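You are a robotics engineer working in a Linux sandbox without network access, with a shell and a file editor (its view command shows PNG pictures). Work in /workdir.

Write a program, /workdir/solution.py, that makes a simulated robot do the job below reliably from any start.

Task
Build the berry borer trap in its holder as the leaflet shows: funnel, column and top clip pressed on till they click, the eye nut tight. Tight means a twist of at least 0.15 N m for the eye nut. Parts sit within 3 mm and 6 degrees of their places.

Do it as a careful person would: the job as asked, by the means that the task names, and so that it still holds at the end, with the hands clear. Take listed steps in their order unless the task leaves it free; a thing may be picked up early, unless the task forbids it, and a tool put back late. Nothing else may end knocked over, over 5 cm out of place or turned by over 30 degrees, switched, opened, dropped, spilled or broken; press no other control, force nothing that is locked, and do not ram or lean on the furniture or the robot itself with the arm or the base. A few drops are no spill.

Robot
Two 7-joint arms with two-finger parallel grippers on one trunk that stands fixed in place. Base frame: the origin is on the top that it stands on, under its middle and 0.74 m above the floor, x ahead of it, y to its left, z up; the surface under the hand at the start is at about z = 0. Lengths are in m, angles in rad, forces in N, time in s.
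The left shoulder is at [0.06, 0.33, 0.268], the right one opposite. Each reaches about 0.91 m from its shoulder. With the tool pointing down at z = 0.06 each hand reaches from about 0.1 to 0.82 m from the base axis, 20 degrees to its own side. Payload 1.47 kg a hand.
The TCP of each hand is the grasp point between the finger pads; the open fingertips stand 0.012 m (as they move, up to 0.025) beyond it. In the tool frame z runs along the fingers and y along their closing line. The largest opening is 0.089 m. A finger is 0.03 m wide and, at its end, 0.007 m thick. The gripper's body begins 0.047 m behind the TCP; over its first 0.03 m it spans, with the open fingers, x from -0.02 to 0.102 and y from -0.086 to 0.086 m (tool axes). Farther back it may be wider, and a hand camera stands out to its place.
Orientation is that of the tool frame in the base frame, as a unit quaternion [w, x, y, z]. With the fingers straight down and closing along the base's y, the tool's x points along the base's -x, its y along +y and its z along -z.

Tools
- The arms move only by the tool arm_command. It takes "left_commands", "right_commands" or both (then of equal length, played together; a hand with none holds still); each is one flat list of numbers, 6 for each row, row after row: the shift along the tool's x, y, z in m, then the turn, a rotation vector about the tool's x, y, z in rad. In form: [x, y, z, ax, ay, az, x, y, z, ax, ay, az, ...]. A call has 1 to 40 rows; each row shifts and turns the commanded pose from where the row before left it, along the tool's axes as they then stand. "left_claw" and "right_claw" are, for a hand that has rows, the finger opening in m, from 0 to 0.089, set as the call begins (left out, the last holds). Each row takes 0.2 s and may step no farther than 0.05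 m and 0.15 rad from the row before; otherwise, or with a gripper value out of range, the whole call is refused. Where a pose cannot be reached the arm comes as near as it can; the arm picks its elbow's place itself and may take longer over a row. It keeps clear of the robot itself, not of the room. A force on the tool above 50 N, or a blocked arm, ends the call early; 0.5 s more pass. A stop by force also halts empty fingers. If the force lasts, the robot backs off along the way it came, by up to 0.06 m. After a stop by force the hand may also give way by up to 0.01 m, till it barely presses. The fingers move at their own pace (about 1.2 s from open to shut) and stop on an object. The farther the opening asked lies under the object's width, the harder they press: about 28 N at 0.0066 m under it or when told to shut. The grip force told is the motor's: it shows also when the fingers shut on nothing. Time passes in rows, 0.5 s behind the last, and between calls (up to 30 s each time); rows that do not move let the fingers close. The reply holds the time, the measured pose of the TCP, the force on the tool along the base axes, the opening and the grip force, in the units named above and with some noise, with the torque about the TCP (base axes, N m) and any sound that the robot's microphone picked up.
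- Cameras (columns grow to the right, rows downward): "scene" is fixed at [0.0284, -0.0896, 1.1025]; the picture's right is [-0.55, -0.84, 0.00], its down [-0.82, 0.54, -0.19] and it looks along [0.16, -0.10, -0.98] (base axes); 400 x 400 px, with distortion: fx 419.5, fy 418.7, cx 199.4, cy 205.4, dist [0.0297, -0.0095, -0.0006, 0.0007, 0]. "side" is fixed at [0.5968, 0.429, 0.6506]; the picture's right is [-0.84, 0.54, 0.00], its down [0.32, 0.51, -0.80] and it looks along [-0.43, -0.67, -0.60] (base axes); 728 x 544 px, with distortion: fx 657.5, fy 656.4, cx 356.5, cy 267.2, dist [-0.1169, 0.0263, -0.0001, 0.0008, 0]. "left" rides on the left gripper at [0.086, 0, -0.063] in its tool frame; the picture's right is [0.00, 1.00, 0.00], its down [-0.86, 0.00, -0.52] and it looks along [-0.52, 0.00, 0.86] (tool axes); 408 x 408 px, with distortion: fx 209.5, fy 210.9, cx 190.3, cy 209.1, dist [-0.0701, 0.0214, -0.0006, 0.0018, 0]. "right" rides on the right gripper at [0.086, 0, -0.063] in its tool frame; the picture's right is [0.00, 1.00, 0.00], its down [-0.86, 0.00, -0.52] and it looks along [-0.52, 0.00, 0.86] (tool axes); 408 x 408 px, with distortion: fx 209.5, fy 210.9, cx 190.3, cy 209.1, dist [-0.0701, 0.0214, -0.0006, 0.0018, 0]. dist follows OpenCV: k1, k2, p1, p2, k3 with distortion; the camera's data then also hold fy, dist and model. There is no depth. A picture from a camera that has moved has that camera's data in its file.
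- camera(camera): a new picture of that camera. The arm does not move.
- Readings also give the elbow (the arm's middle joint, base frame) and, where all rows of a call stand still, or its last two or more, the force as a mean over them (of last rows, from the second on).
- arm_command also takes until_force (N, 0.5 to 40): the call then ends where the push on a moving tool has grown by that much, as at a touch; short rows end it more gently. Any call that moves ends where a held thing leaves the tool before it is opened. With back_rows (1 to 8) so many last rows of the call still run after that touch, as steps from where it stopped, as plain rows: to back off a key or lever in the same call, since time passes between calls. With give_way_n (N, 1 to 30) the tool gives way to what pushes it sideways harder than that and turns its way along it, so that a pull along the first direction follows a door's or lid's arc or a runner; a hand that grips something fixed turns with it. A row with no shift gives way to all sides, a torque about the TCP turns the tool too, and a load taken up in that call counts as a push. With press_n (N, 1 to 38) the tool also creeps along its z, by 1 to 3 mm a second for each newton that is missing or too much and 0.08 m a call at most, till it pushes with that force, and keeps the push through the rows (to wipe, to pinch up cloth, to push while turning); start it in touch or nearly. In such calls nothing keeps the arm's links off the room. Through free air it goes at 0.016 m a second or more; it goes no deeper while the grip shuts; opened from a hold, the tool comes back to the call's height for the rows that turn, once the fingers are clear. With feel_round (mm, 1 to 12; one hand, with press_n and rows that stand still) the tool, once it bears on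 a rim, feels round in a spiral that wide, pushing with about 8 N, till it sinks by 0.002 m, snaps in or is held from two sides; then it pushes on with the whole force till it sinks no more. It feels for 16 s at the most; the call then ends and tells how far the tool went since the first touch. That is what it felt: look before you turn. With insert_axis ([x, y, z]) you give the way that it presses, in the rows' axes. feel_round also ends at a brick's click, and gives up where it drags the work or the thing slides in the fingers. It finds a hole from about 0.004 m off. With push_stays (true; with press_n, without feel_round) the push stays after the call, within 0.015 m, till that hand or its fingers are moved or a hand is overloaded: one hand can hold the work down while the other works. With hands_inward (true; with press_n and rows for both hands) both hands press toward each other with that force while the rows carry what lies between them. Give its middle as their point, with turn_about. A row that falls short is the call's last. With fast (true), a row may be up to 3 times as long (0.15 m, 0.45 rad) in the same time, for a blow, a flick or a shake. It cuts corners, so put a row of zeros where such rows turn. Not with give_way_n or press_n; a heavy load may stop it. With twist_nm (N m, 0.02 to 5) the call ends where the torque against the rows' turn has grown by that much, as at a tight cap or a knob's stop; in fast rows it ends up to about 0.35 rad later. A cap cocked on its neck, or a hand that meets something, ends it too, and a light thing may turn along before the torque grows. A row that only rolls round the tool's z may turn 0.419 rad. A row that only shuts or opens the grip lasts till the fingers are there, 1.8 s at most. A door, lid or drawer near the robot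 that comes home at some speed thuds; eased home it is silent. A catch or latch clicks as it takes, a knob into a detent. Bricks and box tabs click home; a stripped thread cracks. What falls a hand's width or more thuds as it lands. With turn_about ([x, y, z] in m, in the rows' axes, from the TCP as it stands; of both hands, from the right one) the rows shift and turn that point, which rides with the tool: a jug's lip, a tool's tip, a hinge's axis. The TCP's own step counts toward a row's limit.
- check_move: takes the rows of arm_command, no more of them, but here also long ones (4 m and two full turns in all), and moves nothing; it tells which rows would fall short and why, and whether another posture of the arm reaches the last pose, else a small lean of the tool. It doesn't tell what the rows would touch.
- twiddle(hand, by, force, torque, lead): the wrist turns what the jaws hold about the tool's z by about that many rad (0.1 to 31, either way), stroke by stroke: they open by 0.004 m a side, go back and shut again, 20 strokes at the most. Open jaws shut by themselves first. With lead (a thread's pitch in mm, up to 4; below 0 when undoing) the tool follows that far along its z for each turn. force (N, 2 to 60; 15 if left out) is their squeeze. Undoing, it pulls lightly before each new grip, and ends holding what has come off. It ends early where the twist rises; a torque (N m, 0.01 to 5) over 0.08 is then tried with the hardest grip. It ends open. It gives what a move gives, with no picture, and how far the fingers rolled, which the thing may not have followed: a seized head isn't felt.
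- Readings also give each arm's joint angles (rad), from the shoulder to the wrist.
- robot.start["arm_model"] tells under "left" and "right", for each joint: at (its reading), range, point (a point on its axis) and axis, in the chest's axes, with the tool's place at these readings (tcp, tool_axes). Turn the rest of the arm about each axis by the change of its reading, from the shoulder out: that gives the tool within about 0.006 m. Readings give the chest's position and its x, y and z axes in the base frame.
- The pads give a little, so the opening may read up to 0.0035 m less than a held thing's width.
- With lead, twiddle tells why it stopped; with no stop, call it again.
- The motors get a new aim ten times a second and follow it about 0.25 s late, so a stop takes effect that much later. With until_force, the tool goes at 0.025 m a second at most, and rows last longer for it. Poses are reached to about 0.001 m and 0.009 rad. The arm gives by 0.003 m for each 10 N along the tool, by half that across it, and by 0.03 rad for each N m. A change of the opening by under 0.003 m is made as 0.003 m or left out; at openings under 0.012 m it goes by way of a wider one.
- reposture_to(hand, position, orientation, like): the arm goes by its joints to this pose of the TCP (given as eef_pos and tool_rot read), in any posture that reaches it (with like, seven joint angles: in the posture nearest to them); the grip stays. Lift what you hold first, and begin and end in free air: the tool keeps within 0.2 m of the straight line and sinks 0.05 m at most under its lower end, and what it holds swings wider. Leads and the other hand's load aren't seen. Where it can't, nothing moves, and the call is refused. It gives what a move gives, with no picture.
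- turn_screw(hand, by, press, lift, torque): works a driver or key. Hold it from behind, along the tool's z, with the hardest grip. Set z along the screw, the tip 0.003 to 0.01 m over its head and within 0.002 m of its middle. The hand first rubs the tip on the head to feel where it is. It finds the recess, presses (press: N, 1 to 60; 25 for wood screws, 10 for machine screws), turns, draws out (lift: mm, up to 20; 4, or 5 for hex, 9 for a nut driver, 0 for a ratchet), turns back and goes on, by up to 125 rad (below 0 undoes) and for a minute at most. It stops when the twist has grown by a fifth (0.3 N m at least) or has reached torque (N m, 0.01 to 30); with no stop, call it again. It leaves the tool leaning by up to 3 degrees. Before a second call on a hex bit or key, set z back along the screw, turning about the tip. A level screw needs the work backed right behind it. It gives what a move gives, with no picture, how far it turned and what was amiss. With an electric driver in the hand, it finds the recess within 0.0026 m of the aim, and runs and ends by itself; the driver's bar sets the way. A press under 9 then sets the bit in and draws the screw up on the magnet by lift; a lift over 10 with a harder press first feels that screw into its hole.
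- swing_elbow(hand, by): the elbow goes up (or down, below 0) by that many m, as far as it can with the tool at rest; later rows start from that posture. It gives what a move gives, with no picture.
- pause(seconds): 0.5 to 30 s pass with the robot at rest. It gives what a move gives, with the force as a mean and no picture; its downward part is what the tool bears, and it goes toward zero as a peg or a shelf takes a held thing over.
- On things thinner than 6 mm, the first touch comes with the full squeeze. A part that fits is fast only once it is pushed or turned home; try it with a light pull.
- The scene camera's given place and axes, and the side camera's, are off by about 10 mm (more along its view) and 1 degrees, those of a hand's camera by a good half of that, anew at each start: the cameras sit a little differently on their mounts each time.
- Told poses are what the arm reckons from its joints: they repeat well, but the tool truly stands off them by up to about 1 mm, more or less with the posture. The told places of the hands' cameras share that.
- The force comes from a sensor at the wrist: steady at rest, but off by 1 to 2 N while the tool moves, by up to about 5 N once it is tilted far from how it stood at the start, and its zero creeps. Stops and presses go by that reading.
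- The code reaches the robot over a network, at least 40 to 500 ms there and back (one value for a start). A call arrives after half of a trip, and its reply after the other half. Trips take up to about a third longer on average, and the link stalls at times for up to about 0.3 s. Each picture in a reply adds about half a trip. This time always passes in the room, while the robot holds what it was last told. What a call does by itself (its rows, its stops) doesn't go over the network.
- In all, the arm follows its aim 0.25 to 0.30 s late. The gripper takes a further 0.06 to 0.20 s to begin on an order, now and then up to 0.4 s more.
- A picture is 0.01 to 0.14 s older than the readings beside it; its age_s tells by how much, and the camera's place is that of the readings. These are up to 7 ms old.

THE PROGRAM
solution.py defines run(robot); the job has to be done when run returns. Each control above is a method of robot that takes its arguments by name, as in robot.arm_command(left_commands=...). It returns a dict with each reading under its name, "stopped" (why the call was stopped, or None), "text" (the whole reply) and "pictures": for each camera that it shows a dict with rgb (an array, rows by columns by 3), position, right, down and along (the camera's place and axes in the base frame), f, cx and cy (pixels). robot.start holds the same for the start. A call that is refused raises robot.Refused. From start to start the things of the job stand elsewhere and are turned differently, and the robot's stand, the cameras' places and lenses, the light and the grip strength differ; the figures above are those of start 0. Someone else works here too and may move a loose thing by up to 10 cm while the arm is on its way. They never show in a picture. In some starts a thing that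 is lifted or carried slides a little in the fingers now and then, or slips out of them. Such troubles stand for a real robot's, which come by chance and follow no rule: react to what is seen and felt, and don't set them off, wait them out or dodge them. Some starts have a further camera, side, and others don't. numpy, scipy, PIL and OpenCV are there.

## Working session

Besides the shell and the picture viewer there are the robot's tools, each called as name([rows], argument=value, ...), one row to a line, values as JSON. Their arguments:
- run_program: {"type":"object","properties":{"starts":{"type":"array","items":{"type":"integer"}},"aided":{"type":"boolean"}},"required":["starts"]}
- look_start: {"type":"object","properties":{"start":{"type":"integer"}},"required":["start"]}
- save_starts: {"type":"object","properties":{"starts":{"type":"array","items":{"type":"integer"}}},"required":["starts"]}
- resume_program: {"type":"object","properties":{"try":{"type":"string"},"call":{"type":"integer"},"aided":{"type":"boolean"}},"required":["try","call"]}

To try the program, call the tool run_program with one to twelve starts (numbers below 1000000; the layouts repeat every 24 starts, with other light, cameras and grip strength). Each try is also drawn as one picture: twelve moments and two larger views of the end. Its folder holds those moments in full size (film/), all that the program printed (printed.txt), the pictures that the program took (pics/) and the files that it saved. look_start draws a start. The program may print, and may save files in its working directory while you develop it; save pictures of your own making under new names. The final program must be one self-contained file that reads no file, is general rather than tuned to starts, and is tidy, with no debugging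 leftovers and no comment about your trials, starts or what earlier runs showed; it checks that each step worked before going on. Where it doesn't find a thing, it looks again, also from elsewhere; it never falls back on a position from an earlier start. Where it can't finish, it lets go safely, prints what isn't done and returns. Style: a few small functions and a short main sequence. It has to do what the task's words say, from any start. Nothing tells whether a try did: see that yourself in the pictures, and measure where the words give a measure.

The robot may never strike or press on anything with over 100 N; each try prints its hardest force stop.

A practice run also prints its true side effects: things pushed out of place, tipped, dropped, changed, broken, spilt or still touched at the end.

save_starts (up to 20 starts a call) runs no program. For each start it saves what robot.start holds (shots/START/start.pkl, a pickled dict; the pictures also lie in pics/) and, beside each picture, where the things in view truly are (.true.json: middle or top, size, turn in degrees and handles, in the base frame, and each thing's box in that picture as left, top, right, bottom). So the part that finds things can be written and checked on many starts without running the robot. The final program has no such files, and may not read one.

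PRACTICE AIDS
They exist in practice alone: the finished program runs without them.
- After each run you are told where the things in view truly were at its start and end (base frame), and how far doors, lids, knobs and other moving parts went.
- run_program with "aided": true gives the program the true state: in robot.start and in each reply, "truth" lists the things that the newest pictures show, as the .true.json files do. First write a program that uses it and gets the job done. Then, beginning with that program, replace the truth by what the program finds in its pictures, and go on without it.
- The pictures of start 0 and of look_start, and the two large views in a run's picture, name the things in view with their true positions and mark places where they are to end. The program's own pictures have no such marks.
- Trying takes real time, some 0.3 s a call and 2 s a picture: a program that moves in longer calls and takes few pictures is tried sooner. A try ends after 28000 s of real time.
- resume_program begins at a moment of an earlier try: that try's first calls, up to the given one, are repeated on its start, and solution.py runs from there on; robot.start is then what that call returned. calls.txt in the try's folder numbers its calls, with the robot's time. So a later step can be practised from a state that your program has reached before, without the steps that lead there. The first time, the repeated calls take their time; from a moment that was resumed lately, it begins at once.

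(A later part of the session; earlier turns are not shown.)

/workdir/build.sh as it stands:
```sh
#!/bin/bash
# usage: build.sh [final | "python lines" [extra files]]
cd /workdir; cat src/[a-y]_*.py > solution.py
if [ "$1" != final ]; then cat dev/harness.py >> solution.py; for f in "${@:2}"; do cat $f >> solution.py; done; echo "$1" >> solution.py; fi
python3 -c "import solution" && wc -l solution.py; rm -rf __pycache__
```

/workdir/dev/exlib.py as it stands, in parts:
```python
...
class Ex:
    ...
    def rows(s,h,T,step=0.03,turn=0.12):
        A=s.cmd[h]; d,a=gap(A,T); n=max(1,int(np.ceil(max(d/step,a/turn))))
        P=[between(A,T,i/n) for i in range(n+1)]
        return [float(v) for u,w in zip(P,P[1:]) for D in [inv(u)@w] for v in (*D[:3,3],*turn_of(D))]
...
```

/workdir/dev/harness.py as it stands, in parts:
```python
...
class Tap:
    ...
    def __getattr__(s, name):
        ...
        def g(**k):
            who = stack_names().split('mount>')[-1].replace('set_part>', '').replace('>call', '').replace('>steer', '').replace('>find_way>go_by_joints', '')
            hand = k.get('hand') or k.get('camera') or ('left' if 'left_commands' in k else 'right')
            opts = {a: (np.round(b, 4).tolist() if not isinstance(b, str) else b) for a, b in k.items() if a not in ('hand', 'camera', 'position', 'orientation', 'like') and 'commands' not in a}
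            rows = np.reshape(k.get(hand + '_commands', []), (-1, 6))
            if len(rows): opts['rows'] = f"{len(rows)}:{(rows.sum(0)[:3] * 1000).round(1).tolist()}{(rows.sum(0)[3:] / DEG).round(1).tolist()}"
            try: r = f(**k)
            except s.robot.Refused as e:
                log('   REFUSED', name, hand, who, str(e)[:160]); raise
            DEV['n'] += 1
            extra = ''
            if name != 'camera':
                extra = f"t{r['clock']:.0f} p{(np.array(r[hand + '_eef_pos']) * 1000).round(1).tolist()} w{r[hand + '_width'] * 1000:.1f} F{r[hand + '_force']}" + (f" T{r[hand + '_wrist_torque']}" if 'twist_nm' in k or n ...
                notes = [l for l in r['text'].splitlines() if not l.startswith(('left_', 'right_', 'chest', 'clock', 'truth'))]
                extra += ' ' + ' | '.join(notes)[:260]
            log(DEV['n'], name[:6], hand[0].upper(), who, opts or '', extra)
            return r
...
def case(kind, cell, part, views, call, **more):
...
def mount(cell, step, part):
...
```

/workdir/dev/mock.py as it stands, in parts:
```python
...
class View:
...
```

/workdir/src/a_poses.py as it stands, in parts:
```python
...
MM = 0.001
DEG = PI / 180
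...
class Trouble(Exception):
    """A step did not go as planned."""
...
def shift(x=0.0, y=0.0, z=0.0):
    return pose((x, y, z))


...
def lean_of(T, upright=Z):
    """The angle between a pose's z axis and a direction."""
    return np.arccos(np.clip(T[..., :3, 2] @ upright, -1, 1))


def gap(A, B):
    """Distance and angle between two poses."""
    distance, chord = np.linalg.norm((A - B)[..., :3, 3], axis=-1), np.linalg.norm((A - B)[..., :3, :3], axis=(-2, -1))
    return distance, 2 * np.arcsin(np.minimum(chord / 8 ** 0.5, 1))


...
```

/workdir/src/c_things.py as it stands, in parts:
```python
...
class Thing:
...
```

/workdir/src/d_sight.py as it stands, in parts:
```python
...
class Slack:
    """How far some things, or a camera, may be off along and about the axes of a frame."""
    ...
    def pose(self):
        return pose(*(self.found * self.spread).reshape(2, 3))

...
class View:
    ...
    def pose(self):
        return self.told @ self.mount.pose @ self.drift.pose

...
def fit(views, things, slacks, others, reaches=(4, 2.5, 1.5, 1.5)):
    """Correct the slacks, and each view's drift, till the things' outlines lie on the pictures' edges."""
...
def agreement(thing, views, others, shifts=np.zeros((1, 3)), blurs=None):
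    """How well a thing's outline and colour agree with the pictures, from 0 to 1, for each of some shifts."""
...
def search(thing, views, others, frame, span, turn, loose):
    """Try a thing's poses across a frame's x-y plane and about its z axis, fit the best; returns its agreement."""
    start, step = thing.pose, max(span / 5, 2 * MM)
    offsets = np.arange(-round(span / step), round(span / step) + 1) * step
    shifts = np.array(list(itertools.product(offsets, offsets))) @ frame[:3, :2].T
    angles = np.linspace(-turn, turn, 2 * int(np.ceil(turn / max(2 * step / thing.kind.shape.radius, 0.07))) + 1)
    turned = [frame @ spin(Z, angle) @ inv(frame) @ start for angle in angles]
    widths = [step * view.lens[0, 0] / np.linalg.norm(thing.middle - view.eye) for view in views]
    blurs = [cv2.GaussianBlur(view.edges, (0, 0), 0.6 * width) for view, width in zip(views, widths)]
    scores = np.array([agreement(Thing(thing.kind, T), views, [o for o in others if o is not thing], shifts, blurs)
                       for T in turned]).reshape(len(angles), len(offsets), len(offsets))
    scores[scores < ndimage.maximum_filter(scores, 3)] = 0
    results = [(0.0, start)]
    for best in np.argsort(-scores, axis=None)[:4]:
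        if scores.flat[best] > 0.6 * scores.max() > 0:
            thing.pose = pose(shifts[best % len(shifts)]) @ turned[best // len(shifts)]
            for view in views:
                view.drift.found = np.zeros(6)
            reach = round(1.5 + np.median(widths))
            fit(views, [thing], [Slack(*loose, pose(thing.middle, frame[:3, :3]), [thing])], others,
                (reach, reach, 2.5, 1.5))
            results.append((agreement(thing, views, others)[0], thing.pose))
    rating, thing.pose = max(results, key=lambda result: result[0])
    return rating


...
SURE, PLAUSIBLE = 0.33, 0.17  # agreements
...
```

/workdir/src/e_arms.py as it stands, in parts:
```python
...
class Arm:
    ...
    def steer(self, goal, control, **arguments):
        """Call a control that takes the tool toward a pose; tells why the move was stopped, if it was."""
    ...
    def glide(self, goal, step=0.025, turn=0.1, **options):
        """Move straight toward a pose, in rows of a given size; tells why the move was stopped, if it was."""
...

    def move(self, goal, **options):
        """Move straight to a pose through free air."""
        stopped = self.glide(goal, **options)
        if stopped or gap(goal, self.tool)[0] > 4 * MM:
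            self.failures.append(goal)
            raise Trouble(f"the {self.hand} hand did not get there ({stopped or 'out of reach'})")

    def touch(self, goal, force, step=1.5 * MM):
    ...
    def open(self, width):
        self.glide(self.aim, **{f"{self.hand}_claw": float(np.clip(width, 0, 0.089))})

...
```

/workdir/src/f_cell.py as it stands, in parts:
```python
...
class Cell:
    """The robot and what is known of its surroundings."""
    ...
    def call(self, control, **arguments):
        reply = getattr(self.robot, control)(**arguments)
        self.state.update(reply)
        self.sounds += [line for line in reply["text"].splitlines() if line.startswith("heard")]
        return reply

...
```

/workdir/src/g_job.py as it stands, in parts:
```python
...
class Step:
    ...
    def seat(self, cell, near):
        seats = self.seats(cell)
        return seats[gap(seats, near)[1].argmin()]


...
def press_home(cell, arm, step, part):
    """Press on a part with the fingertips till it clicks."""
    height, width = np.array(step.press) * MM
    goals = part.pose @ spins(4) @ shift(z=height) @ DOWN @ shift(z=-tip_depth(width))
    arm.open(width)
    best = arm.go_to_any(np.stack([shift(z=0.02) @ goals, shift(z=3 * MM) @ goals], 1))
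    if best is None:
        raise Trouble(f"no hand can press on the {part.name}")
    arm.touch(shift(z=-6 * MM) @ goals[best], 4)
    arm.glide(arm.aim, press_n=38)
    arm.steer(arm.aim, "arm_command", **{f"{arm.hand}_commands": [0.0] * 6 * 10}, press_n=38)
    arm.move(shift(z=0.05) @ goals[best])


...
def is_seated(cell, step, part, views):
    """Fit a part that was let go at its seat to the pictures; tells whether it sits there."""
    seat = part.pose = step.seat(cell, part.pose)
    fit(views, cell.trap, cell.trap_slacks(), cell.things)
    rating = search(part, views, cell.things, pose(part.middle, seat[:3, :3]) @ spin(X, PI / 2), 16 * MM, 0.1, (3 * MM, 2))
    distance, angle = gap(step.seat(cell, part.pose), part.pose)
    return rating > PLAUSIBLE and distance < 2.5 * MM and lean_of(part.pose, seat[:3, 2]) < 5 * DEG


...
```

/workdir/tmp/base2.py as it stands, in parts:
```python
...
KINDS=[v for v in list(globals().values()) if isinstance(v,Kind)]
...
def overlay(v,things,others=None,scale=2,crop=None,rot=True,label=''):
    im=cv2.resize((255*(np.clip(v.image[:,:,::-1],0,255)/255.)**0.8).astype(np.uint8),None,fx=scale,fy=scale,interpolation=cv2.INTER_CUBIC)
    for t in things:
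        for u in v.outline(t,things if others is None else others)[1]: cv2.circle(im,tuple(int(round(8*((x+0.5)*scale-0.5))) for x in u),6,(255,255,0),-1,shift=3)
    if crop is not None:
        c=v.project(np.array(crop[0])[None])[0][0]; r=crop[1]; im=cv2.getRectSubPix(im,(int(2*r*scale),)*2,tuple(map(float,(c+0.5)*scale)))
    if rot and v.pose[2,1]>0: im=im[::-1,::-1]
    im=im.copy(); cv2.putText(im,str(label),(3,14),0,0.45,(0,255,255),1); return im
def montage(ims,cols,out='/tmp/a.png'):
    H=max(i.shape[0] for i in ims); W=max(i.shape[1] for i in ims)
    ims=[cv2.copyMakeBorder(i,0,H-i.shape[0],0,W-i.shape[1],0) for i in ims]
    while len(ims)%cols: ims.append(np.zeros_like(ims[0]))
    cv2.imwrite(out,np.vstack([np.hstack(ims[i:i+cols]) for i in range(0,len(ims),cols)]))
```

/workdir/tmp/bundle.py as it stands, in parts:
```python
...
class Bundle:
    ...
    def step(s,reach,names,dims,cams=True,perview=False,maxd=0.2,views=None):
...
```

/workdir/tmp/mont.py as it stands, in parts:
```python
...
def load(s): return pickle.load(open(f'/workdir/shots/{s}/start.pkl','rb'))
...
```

View /workdir/runs/019_start1/film.png

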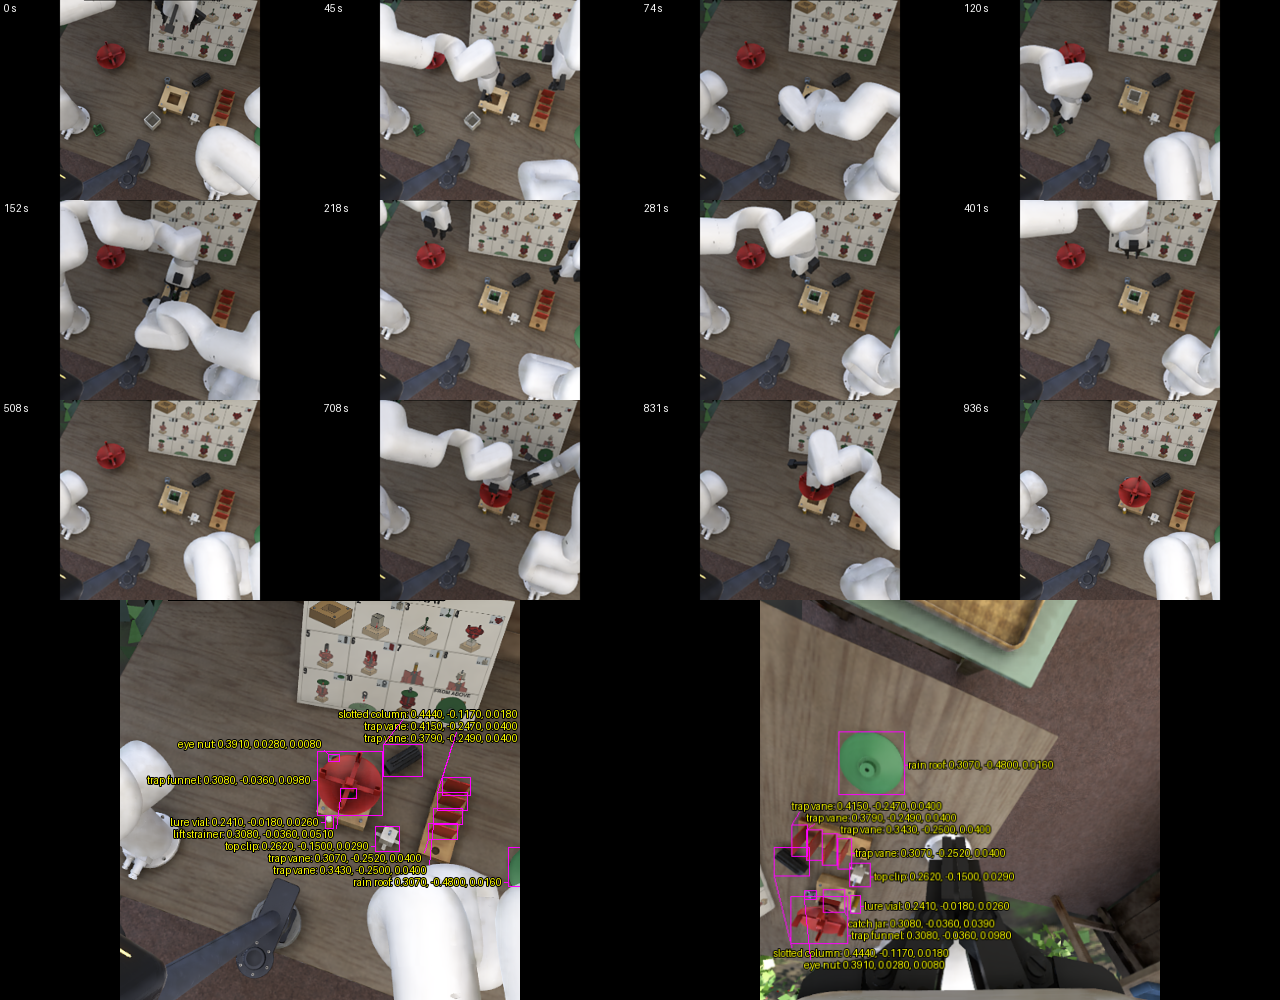

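```bash
cd /workdir/runs/019_start1 && sed -e 's/[a-z]* joints allow a turn about the tool.s z of: \[[^]]*\]//' trace.txt > t2.txt; grep -n "STEP\|CASE\|FOUND\|!!" t2.txt | tail -n +19 | cut -c1-200; awk '/STEP 2/{f=1} f' t2.txt | cut -c1-330 | head -60
cd /workdir; cat > tmp/cs.py <<'E'
# view cases: cs.py RUN case [case...]
exec(open('/workdir/tmp/base2.py').read())
KIND_OF={v.name:v for v in KINDS}
class NoRobot:
    def __init__(s,st): s.start=st
def load_case(run,i,which='before'):
    d=pickle.load(open(glob.glob(f'/workdir/runs/{run}*/case{i:03d}.pkl')[0],'rb')); s=d[which]
    cell=Cell(NoRobot(s['state'])); every=[Thing(KIND_OF[n],T.copy()) for n,T in s['every']]
    cell.things,cell.room,cell.trap,parts,extra=([every[i] for i in s[k]] for k in('things','room','trap','parts','extra')); cell.slots=s['slots']
    for a,x in zip(cell.arms,s['arms']): a.mount.found,a.load,a.hold,a.aim=x['mount'].copy(),None if x['load'] is None else every[x['load']],x['hold'],x['aim']
    views=[View(dict(r,rgb=cv2.imdecode(r['png'],1)),cell.arms[r['arm']].mount,r['balls']) for r in d['views']]
    for v,r,dr in zip(views,d['views'],d['drifts']): v.drift.found=dr if which=='after' else r['drift']
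    return d,cell,extra[0],views
def tiles(cell,part,views,label='',size=400,raw=False,span=1.0):
    ims=[]
    for v in views:
        r=max(18,span*(part.kind.shape.radius+0.02)*210/np.linalg.norm(v.eye-part.middle)); r=min(r,200)
        ths=[] if raw else list({id(t):t for t in cell.trap+[part]}.values())
        ims.append(cv2.resize(overlay(v,ths,cell.things,scale=size/2/r,crop=(part.middle,r),label=label),(size,size)))
    return ims
if __name__=='__main__' and sys.argv[0].endswith('cs.py'):
    ims=[]; raw='raw' in sys.argv; args=[a for a in sys.argv[2:] if a!='raw']
    for i in args:
        d,cell,part,views=load_case(sys.argv[1],int(i),'after')
        ims+=tiles(cell,part,views[-4:],f"{i} {d['kind']} {np.round(d['ratings'][-1:],2)}")
        if raw: ims+=tiles(cell,part,views[-4:],'',raw=True)
    montage(ims,4)
E
python3 tmp/cs.py 019 3 7 8 9
```

```text
86:   CASE 6 load lift strainer: True ratings [0.46] moved [1.4, -0.1, 1.1] turned [0.1, -0.8, 0.1] cpu 0.3
93:   CASE 7 load lift strainer: True ratings [0.45] moved [0.1, 0.6, 0.6] turned [-0.0, 0.5, 0.0] cpu 0.5
101:   CASE 8 seated lift strainer: False ratings [0.22] moved [-3.0, -0.1, -0.7] turned [0.5, 5.8, 0.3] cpu 0.3
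102:!! the lift strainer does not sit in its place
108:   CASE 9 again lift strainer: False ratings [0.12] moved [2.1, 1.7, 0.0] turned [5.6, -0.3, -51.9] cpu 0.2
150:   FOUND lift strainer at [306.0, -35.0, 51.0] lean 6 best 0.14 of 128 new views 15
151:!! the lift strainer is nowhere to be seen
187:   FOUND lift strainer at [306.0, -35.0, 51.0] lean 6 best 0.17 of 161 new views 15
188:!! the lift strainer is nowhere to be seen
219:   FOUND lift strainer at [306.0, -35.0, 51.0] lean 6 best 0.19 of 142 new views 15
220:!! the lift strainer is nowhere to be seen
239:   FOUND lift strainer at [307.0, -36.0, 51.0] lean 1 best 0.19 of 83 new views 7
243:   CASE 14 again lift strainer: True ratings [0.22] moved [0.3, -4.2, -0.0] turned [-0.0, -0.0, 1.0] cpu 0.1
253:   CASE 15 load lift strainer: True ratings [0.43] moved [0.3, 4.5, 0.8] turned [-0.4, 0.6, 0.2] cpu 0.3
260:   CASE 16 load lift strainer: True ratings [0.45] moved [-0.4, -1.2, -0.5] turned [1.0, -0.6, -0.5] cpu 0.4
268:   CASE 17 seated lift strainer: True ratings [0.28] moved [0.4, 1.1, -0.2] turned [-0.8, -0.2, -0.1] cpu 0.1
269:== STEP 2 funnel after call 233 clock 576 cpu 216
274:   CASE 18 again funnel: True ratings [0.48] moved [0.1, 0.8, 0.0] turned [-0.1, 0.0, 0.0] cpu 0.2
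289:   CASE 19 load funnel: True ratings [0.48] moved [0.0, -0.7, -0.2] turned [-0.3, -0.6, -0.1] cpu 0.5
298:   CASE 20 load funnel: True ratings [0.49] moved [0.0, 0.1, 0.2] turned [0.2, 0.1, 0.0] cpu 0.8
310:!! the left hand did not get there (out of reach)
315:   CASE 21 again funnel: True ratings [0.46] moved [-0.6, 0.8, -0.1] turned [0.0, -0.0, -0.3] cpu 0.2
324:   CASE 22 load funnel: True ratings [0.48] moved [-0.6, -0.4, -1.0] turned [-0.1, -0.1, -0.1] cpu 0.5
331:   CASE 23 load funnel: True ratings [0.49] moved [0.1, -0.2, -0.1] turned [-0.1, -0.2, 0.3] cpu 0.8
342:!! the left hand did not get there (out of reach)
348:   CASE 24 again funnel: True ratings [0.46] moved [0.5, -0.1, 0.0] turned [0.0, 0.0, -0.9] cpu 0.3
357:   CASE 25 load funnel: True ratings [0.49] moved [-0.3, -0.1, -0.2] turned [-0.2, 0.4, 0.0] cpu 0.6
364:   CASE 26 load funnel: True ratings [0.48] moved [-0.0, 0.1, 0.3] turned [0.1, 0.0, -0.0] cpu 0.8
376:!! the left hand did not get there (out of reach)
380:   CASE 27 again funnel: True ratings [0.46] moved [0.8, -0.6, 0.0] turned [0.0, 0.0, -0.8] cpu 0.2
389:   CASE 28 load funnel: True ratings [0.45] moved [-0.5, 0.1, 0.0] turned [0.2, 0.1, 0.1] cpu 0.5
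396:   CASE 29 load funnel: True ratings [0.47] moved [0.4, -0.3, 0.4] turned [0.2, 0.1, 0.0] cpu 0.9
409:!! the left hand did not get there (out of reach)
415:   CASE 30 again funnel: True ratings [0.46] moved [0.4, -0.4, 0.0] turned [0.0, -0.0, -1.1] cpu 0.3
427:   CASE 31 load funnel: True ratings [0.49] moved [0.4, 0.3, 0.5] turned [-0.1, -0.1, 0.1] cpu 0.5
436:   CASE 32 load funnel: True ratings [0.48] moved [-0.1, -0.1, 0.8] turned [0.2, 0.1, -0.0] cpu 0.8
448:!! the right hand did not get there (out of reach)
452:   CASE 33 again funnel: True ratings [0.46] moved [-0.8, 0.4, 0.0] turned [0.0, 0.0, -1.2] cpu 0.2
461:   CASE 34 load funnel: True ratings [0.46] moved [-0.4, 0.4, -0.1] turned [0.4, -0.1, -0.1] cpu 0.6
468:   CASE 35 load funnel: True ratings [0.46] moved [-0.1, -0.1, 0.3] turned [-0.0, 0.1, 0.2] cpu 0.8
481:!! the right hand did not get there (out of reach)
482:!! Stopped: the funnel could not be set. Not done: funnel, column, vane, vane, vane, vane, lure vial, top clip, rain roof, eye nut.
== STEP 2 funnel after call 233 clock 576 cpu 216
234 arm_co L pick>open>glide {'left_claw': 0.031, 'rows': '1:[0.0, 0.0, 0.0][0.0, 0.0, 0.0]'} t581 p[361.9, 54.0, 118.1] w31.2 F[-0.9, 3.0, 0.3] 
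235 repost L pick>travel  t583 p[386.7, 307.5, 196.4] w31.2 F[-0.4, 0.4, 0.5] 
236 repost L pick>travel  t584 p[387.2, 307.6, 145.9] w31.2 F[-0.2, 0.6, 0.7] 
237 camera L pick>look  
   CASE 18 again funnel: True ratings [0.48] moved [0.1, 0.8, 0.0] turned [-0.1, 0.0, 0.0] cpu 0.2
238 arm_co L pick>grasp>move>glide {'rows': '1:[0.4, 0.6, 13.9][0.0, 0.0, -0.0]'} t586 p[387.2, 308.2, 132.5] w31.2 F[0.0, 0.5, 0.8] 
239 arm_co L pick>grasp>touch>glide {'until_force': 6, 'rows': '12:[0.0, 0.0, 56.0][-0.0, 0.1, -0.0]'} t589 p[387.6, 308.4, 75.9] w31.2 F[-0.1, 0.6, 0.6] 
240 arm_co L pick>grasp>open>glide {'left_claw': 0.0, 'rows': '1:[0.0, 0.0, 0.0][0.0, 0.0, 0.0]'} t590 p[387.5, 308.5, 75.9] w17.3 F[0.0, 0.6, 0.9] 
241 arm_co L pick>glide {'rows': '4:[0.5, 0.5, -80.0][0.0, 0.0, 0.0]'} t592 p[386.5, 308.3, 156.4] w17.3 F[-0.1, 0.4, 0.0] 
242 repost R present>go_to_any>travel>retire>go_to_any>travel  t595 p[380.9, -552.8, 311.6] w26.9 F[0.5, 0.2, -0.1] 
243 repost R present>go_to_any>travel>retire>go_to_any>travel  t597 p[187.5, -601.8, 349.4] w26.9 F[0.4, -0.1, 0.1] 
244 repost L present>go_to_any>travel  t600 p[308.3, -35.8, 236.3] w17.3 F[-0.2, 0.6, -0.1] 
245 repost L present>go_to_any>travel  t602 p[308.0, -35.8, 186.9] w17.3 F[-0.1, 0.4, 0.2] 
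246 arm_co R present>watch>open>glide {'right_claw': 0.089, 'rows': '1:[0.0, 0.0, 0.0][0.0, 0.0, 0.0]'} t604 p[187.5, -601.9, 350.4] w88.8 F[0.5, 0.0, 0.1] 
247 repost R present>watch>look_at>go_to_any>travel  t613 p[342.8, -198.2, 575.5] w88.8 F[0.7, 1.5, -0.5] 
248 repost R present>watch>look_at>go_to_any>travel  t615 p[45.8, -91.8, 365.8] w88.8 F[1.0, 0.1, -0.1] 
249 repost R present>watch>look_at>go_to_any>travel  t617 p[194.3, -37.1, 187.9] w88.8 F[0.9, 1.3, -0.7] 
250 camera R present>watch>look_at>look  
251 camera L present>look  
   CASE 19 load funnel: True ratings [0.48] moved [0.0, -0.7, -0.2] turned [-0.3, -0.6, -0.1] cpu 0.5
252 arm_co L present>move>glide {'rows': '2:[-0.5, -0.6, 29.9][-0.5, 0.6, 0.3]'} t619 p[307.0, -37.0, 156.6] w17.3 F[-0.3, 0.4, -0.2] 
253 camera R present>look  
254 repost R present>watch>look_at>go_to_any>travel  t622 p[158.2, -88.9, 255.9] w88.8 F[0.9, 0.3, -0.2] 
255 repost R present>watch>look_at>go_to_any>travel  t624 p[120.3, -101.1, 253.7] w88.8 F[-0.2, 0.0, 0.5] 
256 repost R present>watch>look_at>go_to_any>travel  t626 p[338.7, -238.1, 206.6] w88.8 F[0.3, -0.1, 0.0] 
257 repost R present>watch>look_at>go_to_any>travel  t629 p[307.3, -150.5, 188.6] w88.8 F[0.3, 0.1, 0.2] 
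258 camera R present>watch>look_at>look  
259 camera L present>look  
   CASE 20 load funnel: True ratings [0.49] moved [0.0, 0.1, 0.2] turned [0.2, 0.1, 0.0] cpu 0.8
260 arm_co L lower>glide {'rows': '2:[0.2, 0.3, 7.0][0.1, -0.2, -1.2]'} t631 p[308.0, -36.8, 149.6] w17.3 F[-0.4, 0.5, 0.3] 
261 arm_co L lower>touch>glide {'until_force': 4, 'rows': '10:[-0.0, -0.2, 15.0][0.1, 0.1, 0.0]'} t634 p[307.4, -36.3, 137.2] w17.3 F[-0.1, 0.4, 1.2]  | stopped in row 10 (left hand): the force on the tool changed by as much as was asked; the commanded pose now lies on the row's line, as far along as the tool got
262 arm_co L release>open>glide {'left_claw': 0.0313, 'rows': '1:[0.0, 0.0, 0.0][0.0, 0.0, 0.0]'} t635 p[307.3, -36.3, 137.1] w31.2 F[-0.3, 0.4, 0.6] 
263 arm_co L release>move>glide {'rows': '3:[0.0, 0.0, -50.0][0.0, 0.0, 0.0]'} t636 p[307.4, -37.2, 187.5] w31.2 F[-0.5, 0.5, -0.1] 
264 arm_co L press_home>open>glide {'left_claw': 0.0, 'rows': '1:[0.0, 0.0, 0.0][0.0, 0.0, 0.0]'} t638 p[307.3, -37.3, 187.3] w0.0 F[-0.3, 0.6, 0.2] 
265 repost R press_home>go_to_any>travel>retire>go_to_any>travel  t641 p[186.6, -602.3, 350.3] w88.8 F[0.3, -0.3, 0.0] 
266 repost L press_home>go_to_any>travel  t642 p[307.8, -35.9, 173.1] w0.0 F[-0.3, 0.9, 0.5] 
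267 arm_co L press_home>touch>glide {'until_force': 4, 'rows': '18:[-0.2, -0.2, 26.0][0.1, 0.0, 0.0]'} t646 p[308.0, -36.8, 153.6] w0.0 F[-0.5, 0.6, 1.2]  | stopped in row 17 (left hand): the force on the tool changed by as much as was asked; the commanded pose now lies on the row's line, as far along as the tool got
268 arm_co L press_home>glide {'press_n': 38, 'rows': '1:[0.0, 0.0, 0.0][0.0, 0.0, 0.0]'} t647 p[307.9, -37.5, 153.2] w0.0 F[-1.0, 2.7, 10.7] 
269 arm_co L press_home {'press_n': 38, 'rows': '10:[0.0, 0.0, 0.0][0.0, 0.0, 0.0]'} t650 p[310.0, -39.2, 152.0] w0.0 F[-7.2, 10.5, 37.6]  | heard: snap
270 arm_co L press_home>move>glide {'rows': '3:[2.7, -2.2, -51.0][0.5, 0.4, 0.0]'} t651 p[305.0, -33.8, 181.4] w0.0 F[-0.2, 0.4, 0.6] 
!! the left hand did not get there (out of reach)
271 arm_co L pick>open>glide {'left_claw': 0.031, 'rows': '1:[0.0, 0.0, 0.0][0.0, 0.0, 0.0]'} t654 p[305.2, -33.9, 181.4] w30.7 F[-0.2, 0.4, 0.6] 
272 repost L pick>travel  t655 p[304.8, -34.0, 231.6] w30.7 F[-0.4, 0.5, 0.6] 
273 repost L pick>travel  t658 p[307.4, -36.7, 206.9] w30.7 F[-0.3, 0.3, 0.7] 
274 camera L pick>look  
   CASE 21 again funnel: True ratings [0.46] moved [-0.6, 0.8, -0.1] turned [0.0, -0.0, -0.3] cpu 0.2
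275 arm_co L pick>grasp>move>glide {'rows': '1:[-0.6, -0.9, 14.0][-0.1, 0.1, 0.4]'} t659 p[306.7, -35.6, 193.1] w30.7 F[-0.4, 0.7, 0.5] 
276 arm_co L pick>grasp>touch>glide {'until_force': 6, 'rows': '12:[-0.0, 0.1, 56.0][-0.0, -0.1, -0.0]'} t662 p[306.8, -35.6, 136.7] w30.7 F[-0.5, 0.7, 0.6] 
277 arm_co L pick>grasp>open>glide {'left_claw': 0.0, 'rows': '1:[0.0, 0.0, 0.0][0.0, 0.0, 0.0]'} t663 p[306.8, -35.6, 136.7] w17.3 F[-0.3, 0.3, 0.8] 
278 arm_co L pick>glide {'rows': '4:[0.2, -0.1, -80.0][0.0, 0.0, 0.0]'} t665 p[306.1, -35.3, 217.0] w17.3 F[-0.3, 0.6, -0.4] 
279 repost L present>go_to_any>travel  t666 p[307.5, -36.7, 187.1] w17.3 F[-0.3, 0.6, -0.3] 
280 repost R present>watch>look_at>go_to_any>travel  t668 p[307.2, -149.1, 187.7] w88.8 F[0.4, 0.1, 0.4] 
281 camera R present>watch>look_at>look  
282 camera L present>look  
   CASE 22 load funnel: True ratings [0.48] moved [-0.6, -0.4, -1.0] turned [-0.1, -0.1, -0.1] cpu 0.5
283 arm_co L present>move>glide {'rows': '2:[0.5, -0.1, 29.5][0.1, 0.2, -0.2]'} t670 p[307.6, -36.0, 157.2] w17.3 F[-0.4, 0.8, -0.4] 
284 camera R present>look  
285 repost R present>watch>look_at>go_to_any>travel  t686 p[324.7, -155.8, 237.8] w88.8 F[0.5, 0.1, 0.5] 
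286 repost R present>watch>look_at>go_to_any>travel  t690 p[370.2, -121.9, 118.4] w88.8 F[-1.2, -0.3, 1.4] 
```

View /tmp/a.png

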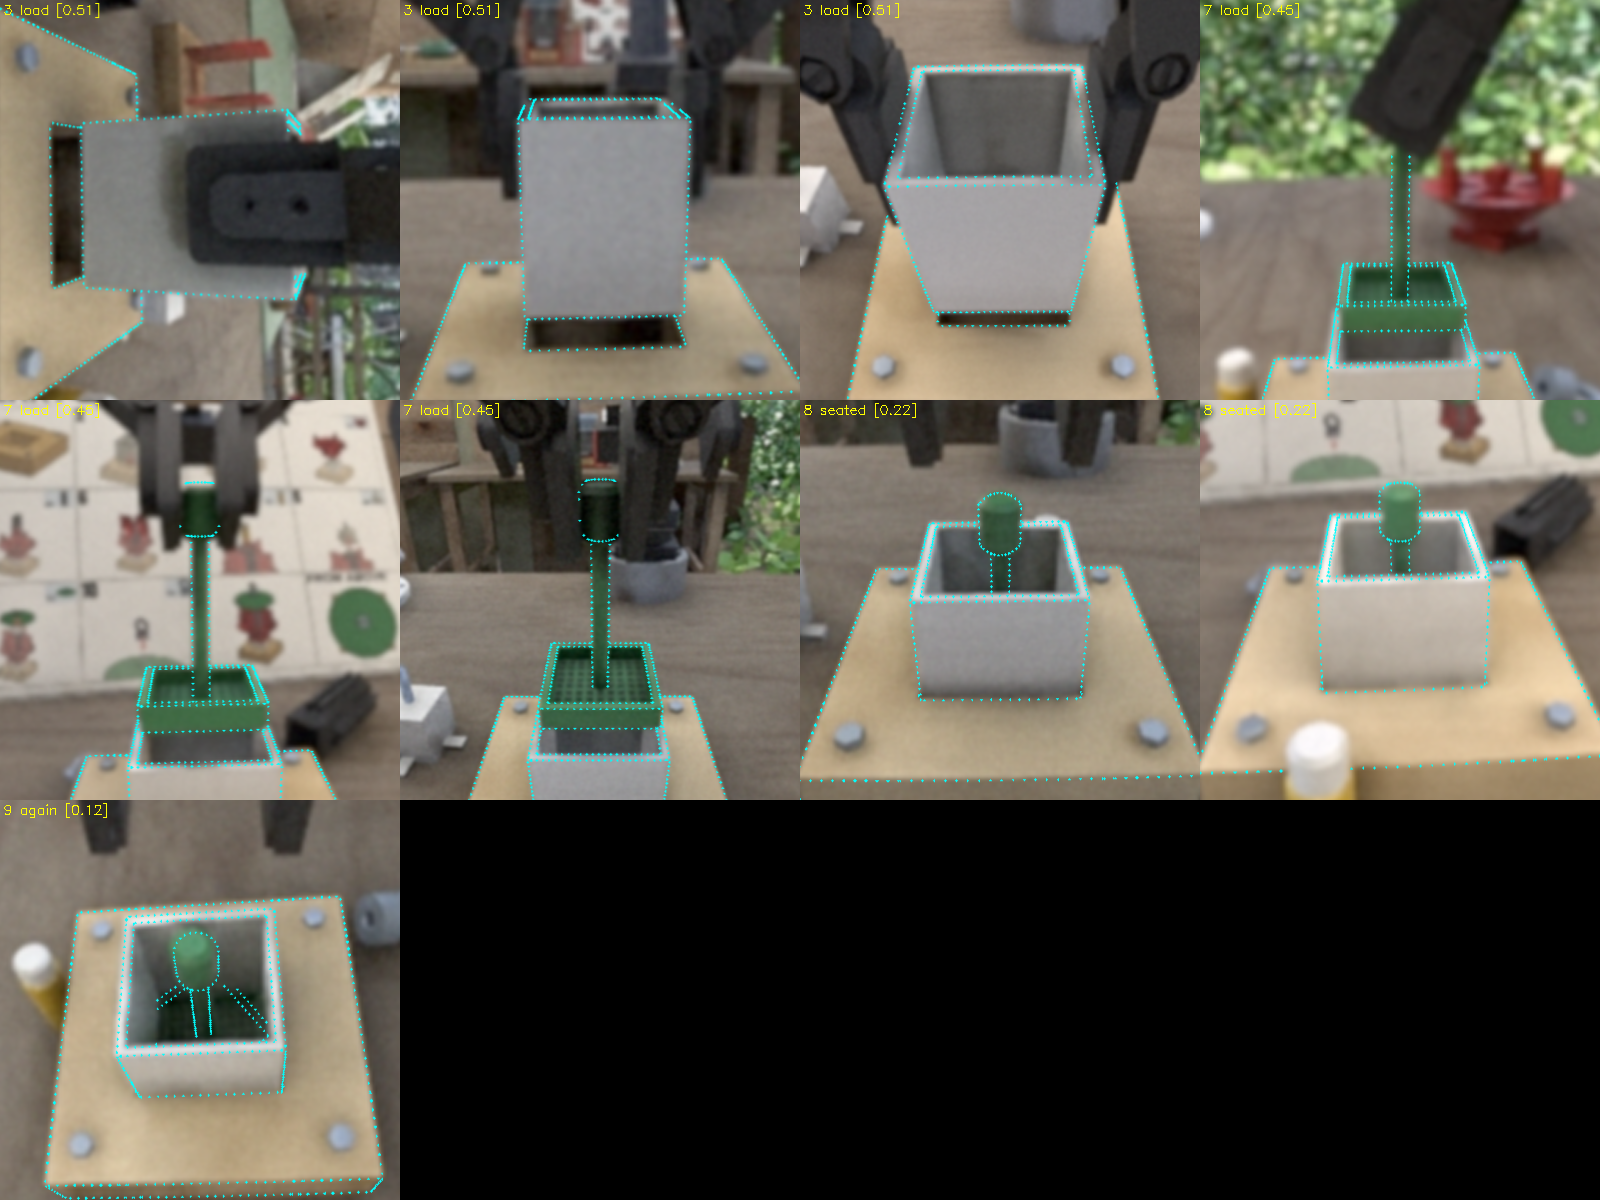

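```bash
cd /workdir && python3 - <<'E'
def sub(p,a,b):
    s=open(p).read(); assert s.count(a)==1,(p,a,s.count(a)); open(p,'w').write(s.replace(a,b))
sub('src/e_arms.py','''        stopped = self.glide(goal, **options)
        if stopped or gap(goal, self.tool)[0] > 4 * MM:
            self.failures.append(goal)
            raise Trouble(f"the {self.hand} hand did not get there ({stopped or 'out of reach'})")
''','''        for _ in range(2):
            stopped = self.glide(goal)
            if stopped:
                break
            if gap(goal, self.tool)[0] < 4 * MM:
                return
        self.failures.append(goal)
        raise Trouble(f"the {self.hand} hand did not get there ({stopped or 'out of reach'})")
''')
sub('src/e_arms.py','def move(self, goal, **options):','def move(self, goal):')
sub('src/d_sight.py','''    results = [(0.0, start)]
    for best in np.argsort(-scores, axis=None)[:4]:
        if scores.flat[best] > 0.6 * scores.max() > 0:
            thing.pose = pose(shifts[best % len(shifts)]) @ turned[best // len(shifts)]
            for view in views:
                view.drift.found = np.zeros(6)
            reach = round(1.5 + np.median(widths))
            fit(views, [thing], [Slack(*loose, pose(thing.middle, frame[:3, :3]), [thing])], others,
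                (reach, reach, 2.5, 1.5))
            results.append((agreement(thing, views, others)[0], thing.pose))
    rating, thing.pose = max(results, key=lambda result: result[0])
    return rating
''','''    peaks = [best for best in np.argsort(-scores, axis=None)[:4] if scores.flat[best] > 0.6 * scores.max() > 0]
    results, reach, drifts = [], round(1.5 + np.median(widths)), [view.drift.found for view in views]
    for thing.pose in [start] + [pose(shifts[best % len(shifts)]) @ turned[best // len(shifts)] for best in peaks]:
        fit(views, [thing], [Slack(*loose, pose(thing.middle, frame[:3, :3]), [thing])], others, (reach, reach, 2.5, 1.5))
        results.append((agreement(thing, views, others)[0], thing.pose))
        for view, drift in zip(views, drifts):
            view.drift.found = drift
    rating, thing.pose = max(results, key=lambda result: result[0])
    return rating
''')
sub('src/g_job.py','''    arm.glide(arm.aim, press_n=38)
    arm.steer(arm.aim, "arm_command", **{f"{arm.hand}_commands": [0.0] * 6 * 10}, press_n=38)
    arm.move(shift(z=0.05) @ goals[best])
''','''    cell.call("arm_command", **{f"{arm.hand}_commands": [0.0] * 6 * 12}, press_n=38)
    arm.move(shift(z=0.05) @ goals[best])
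''')
sub('src/g_job.py','''16 * MM, 0.1, (3 * MM, 2))
    distance, angle = gap(step.seat(cell, part.pose), part.pose)
    return rating > PLAUSIBLE and distance < 2.5 * MM and lean_of(part.pose, seat[:3, 2]) < 5 * DEG
''','''16 * MM, 0, (3 * MM, 1))
    distance, angle = gap(step.seat(cell, part.pose), part.pose)
    return rating > PLAUSIBLE and distance < 2.5 * MM and lean_of(part.pose, seat[:3, 2]) < 5 * DEG
''')
sub('dev/harness.py',"""if not l.startswith(('left_', 'right_', 'chest', 'clock', 'truth'))]""","""if not l.startswith(('left_', 'right_', 'chest', 'clock', 'truth')) and 'joints allow' not in l]""")
sub('dev/harness.py',"""' | '.join(notes)[:260]""","""' | '.join(notes).replace("the force on the tool changed by as much as was asked; the commanded pose now lies on the row's line, as far along as the tool got",'FORCE')[:260]""")
sub('dev/harness.py',""".split('mount>')[-1]""",""".split('mount>')[-1].split('survey>')[-1].replace('>go_to_any>travel','>go').replace('>glide','')""")
sub('dev/harness.py',"""            if len(rows): opts['rows']""","""            if len(rows) > 1 or rows.any(): opts['rows']""")
E
./build.sh "DEV['stop']=11"
```

```text
1491 solution.py
```

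run_program(starts=[1,3])

```text
start 1: the program ran to its end; ended at 728 s after 250 calls; force stops 0; side effects: none; picture: runs/020_start1/film.png
truly, at the start (base frame, m): catch jar middle [0.177, 0.011, 0.031], turned -22.0 degrees; lift strainer middle [0.057, 0.216, 0.039], turned 144.0 degrees; trap vane middle [0.307, -0.252, 0.04], turned -87.0 degrees; trap vane middle [0.343, -0.25, 0.04], turned -87.0 degrees; trap vane middle [0.379, -0.249, 0.04], turned -87.0 degrees; trap vane middle [0.415, -0.247, 0.04], turned -87.0 degrees; lure vial middle [0.241, -0.018, 0.026], turned 30.0 degrees; rain roof middle [0.307, -0.48, 0.016], turned 66.0 degrees; trap funnel middle [0.387, 0.308, 0.038], turned -46.0 degrees; slotted column middle [0.444, -0.117, 0.018], turned 145.0 degrees; top clip middle [0.262, -0.15, 0.029], turned -2.0 degrees; eye nut middle [0.391, 0.028, 0.008], turned 109.0 degrees; leaflet middle [0.636, -0.017, 0.133], turned -79.0 degrees
truly, at the end (base frame, m): catch jar middle [0.308, -0.037, 0.039], turned -87.0 degrees; lift strainer middle [0.308, -0.036, 0.051], turned 3.0 degrees; trap vane middle [0.307, -0.252, 0.04], turned -87.0 degrees; trap vane middle [0.343, -0.25, 0.04], turned -87.0 degrees; trap vane middle [0.379, -0.249, 0.04], turned -87.0 degrees; trap vane middle [0.415, -0.247, 0.04], turned -87.0 degrees; lure vial middle [0.241, -0.018, 0.026], turned 30.0 degrees; rain roof middle [0.307, -0.48, 0.016], turned 66.0 degrees; trap funnel middle [0.308, -0.037, 0.098], turned -87.0 degrees; slotted column middle [0.308, -0.037, 0.153], turned -177.0 degrees; top clip middle [0.262, -0.15, 0.029], turned -2.0 degrees; eye nut middle [0.391, 0.028, 0.008], turned 109.0 degrees
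the column does not sit in its place
the column could not be picked
no hand can get at the column
no hand can get at the column
no hand can get at the column
no hand can get at the column
Stopped: the column could not be set. Not done: column, vane, vane, vane, vane, lure vial, top clip, rain roof, eye nut.

start 3: the program ran to its end; ended at 353 s after 182 calls; force stops 0; side effects: none; picture: runs/020_start3/film.png
truly, at the start (base frame, m): catch jar middle [0.135, 0.021, 0.031], turned -76.0 degrees; lift strainer middle [0.46, 0.141, 0.039], turned -175.0 degrees; trap vane middle [0.326, -0.395, 0.04], turned -85.0 degrees; trap vane middle [0.362, -0.392, 0.04], turned -85.0 degrees; trap vane middle [0.398, -0.389, 0.04], turned -85.0 degrees; trap vane middle [0.434, -0.386, 0.04], turned -85.0 degrees; lure vial middle [0.434, -0.115, 0.026], turned 143.0 degrees; rain roof middle [0.359, -0.606, 0.016], turned 24.0 degrees; trap funnel middle [0.29, 0.083, 0.038], turned 123.0 degrees; slotted column middle [0.281, -0.335, 0.018], turned -177.0 degrees; top clip middle [0.19, -0.444, 0.029], turned -45.0 degrees; eye nut middle [0.42, -0.047, 0.008], turned -158.0 degrees; leaflet middle [0.605, -0.26, 0.133], turned -89.0 degrees
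truly, at the end (base frame, m): catch jar middle [0.32, -0.179, 0.039], turned -85.0 degrees; lift strainer middle [0.32, -0.179, 0.051], turned -85.0 degrees; trap vane middle [0.326, -0.395, 0.04], turned -85.0 degrees; trap vane middle [0.362, -0.392, 0.04], turned -85.0 degrees; trap vane middle [0.398, -0.389, 0.04], turned -85.0 degrees; trap vane middle [0.434, -0.386, 0.04], turned -85.0 degrees; lure vial middle [0.434, -0.115, 0.026], turned 143.0 degrees; rain roof middle [0.359, -0.606, 0.016], turned 24.0 degrees; trap funnel middle [0.32, -0.179, 0.098], turned 95.0 degrees; slotted column middle [0.281, -0.335, 0.018], turned -177.0 degrees; top clip middle [0.19, -0.444, 0.029], turned -45.0 degrees; eye nut middle [0.42, -0.047, 0.008], turned -158.0 degrees
the right hand got no hold of the lift strainer
the lift strainer is not where it was
no hand can get at the column
no hand can get at the column
no hand can get at the column
no hand can get at the column
no hand can get at the column
no hand can get at the column
Stopped: the column could not be set. Not done: column, vane, vane, vane, vane, lure vial, top clip, rain roof, eye nut.
```

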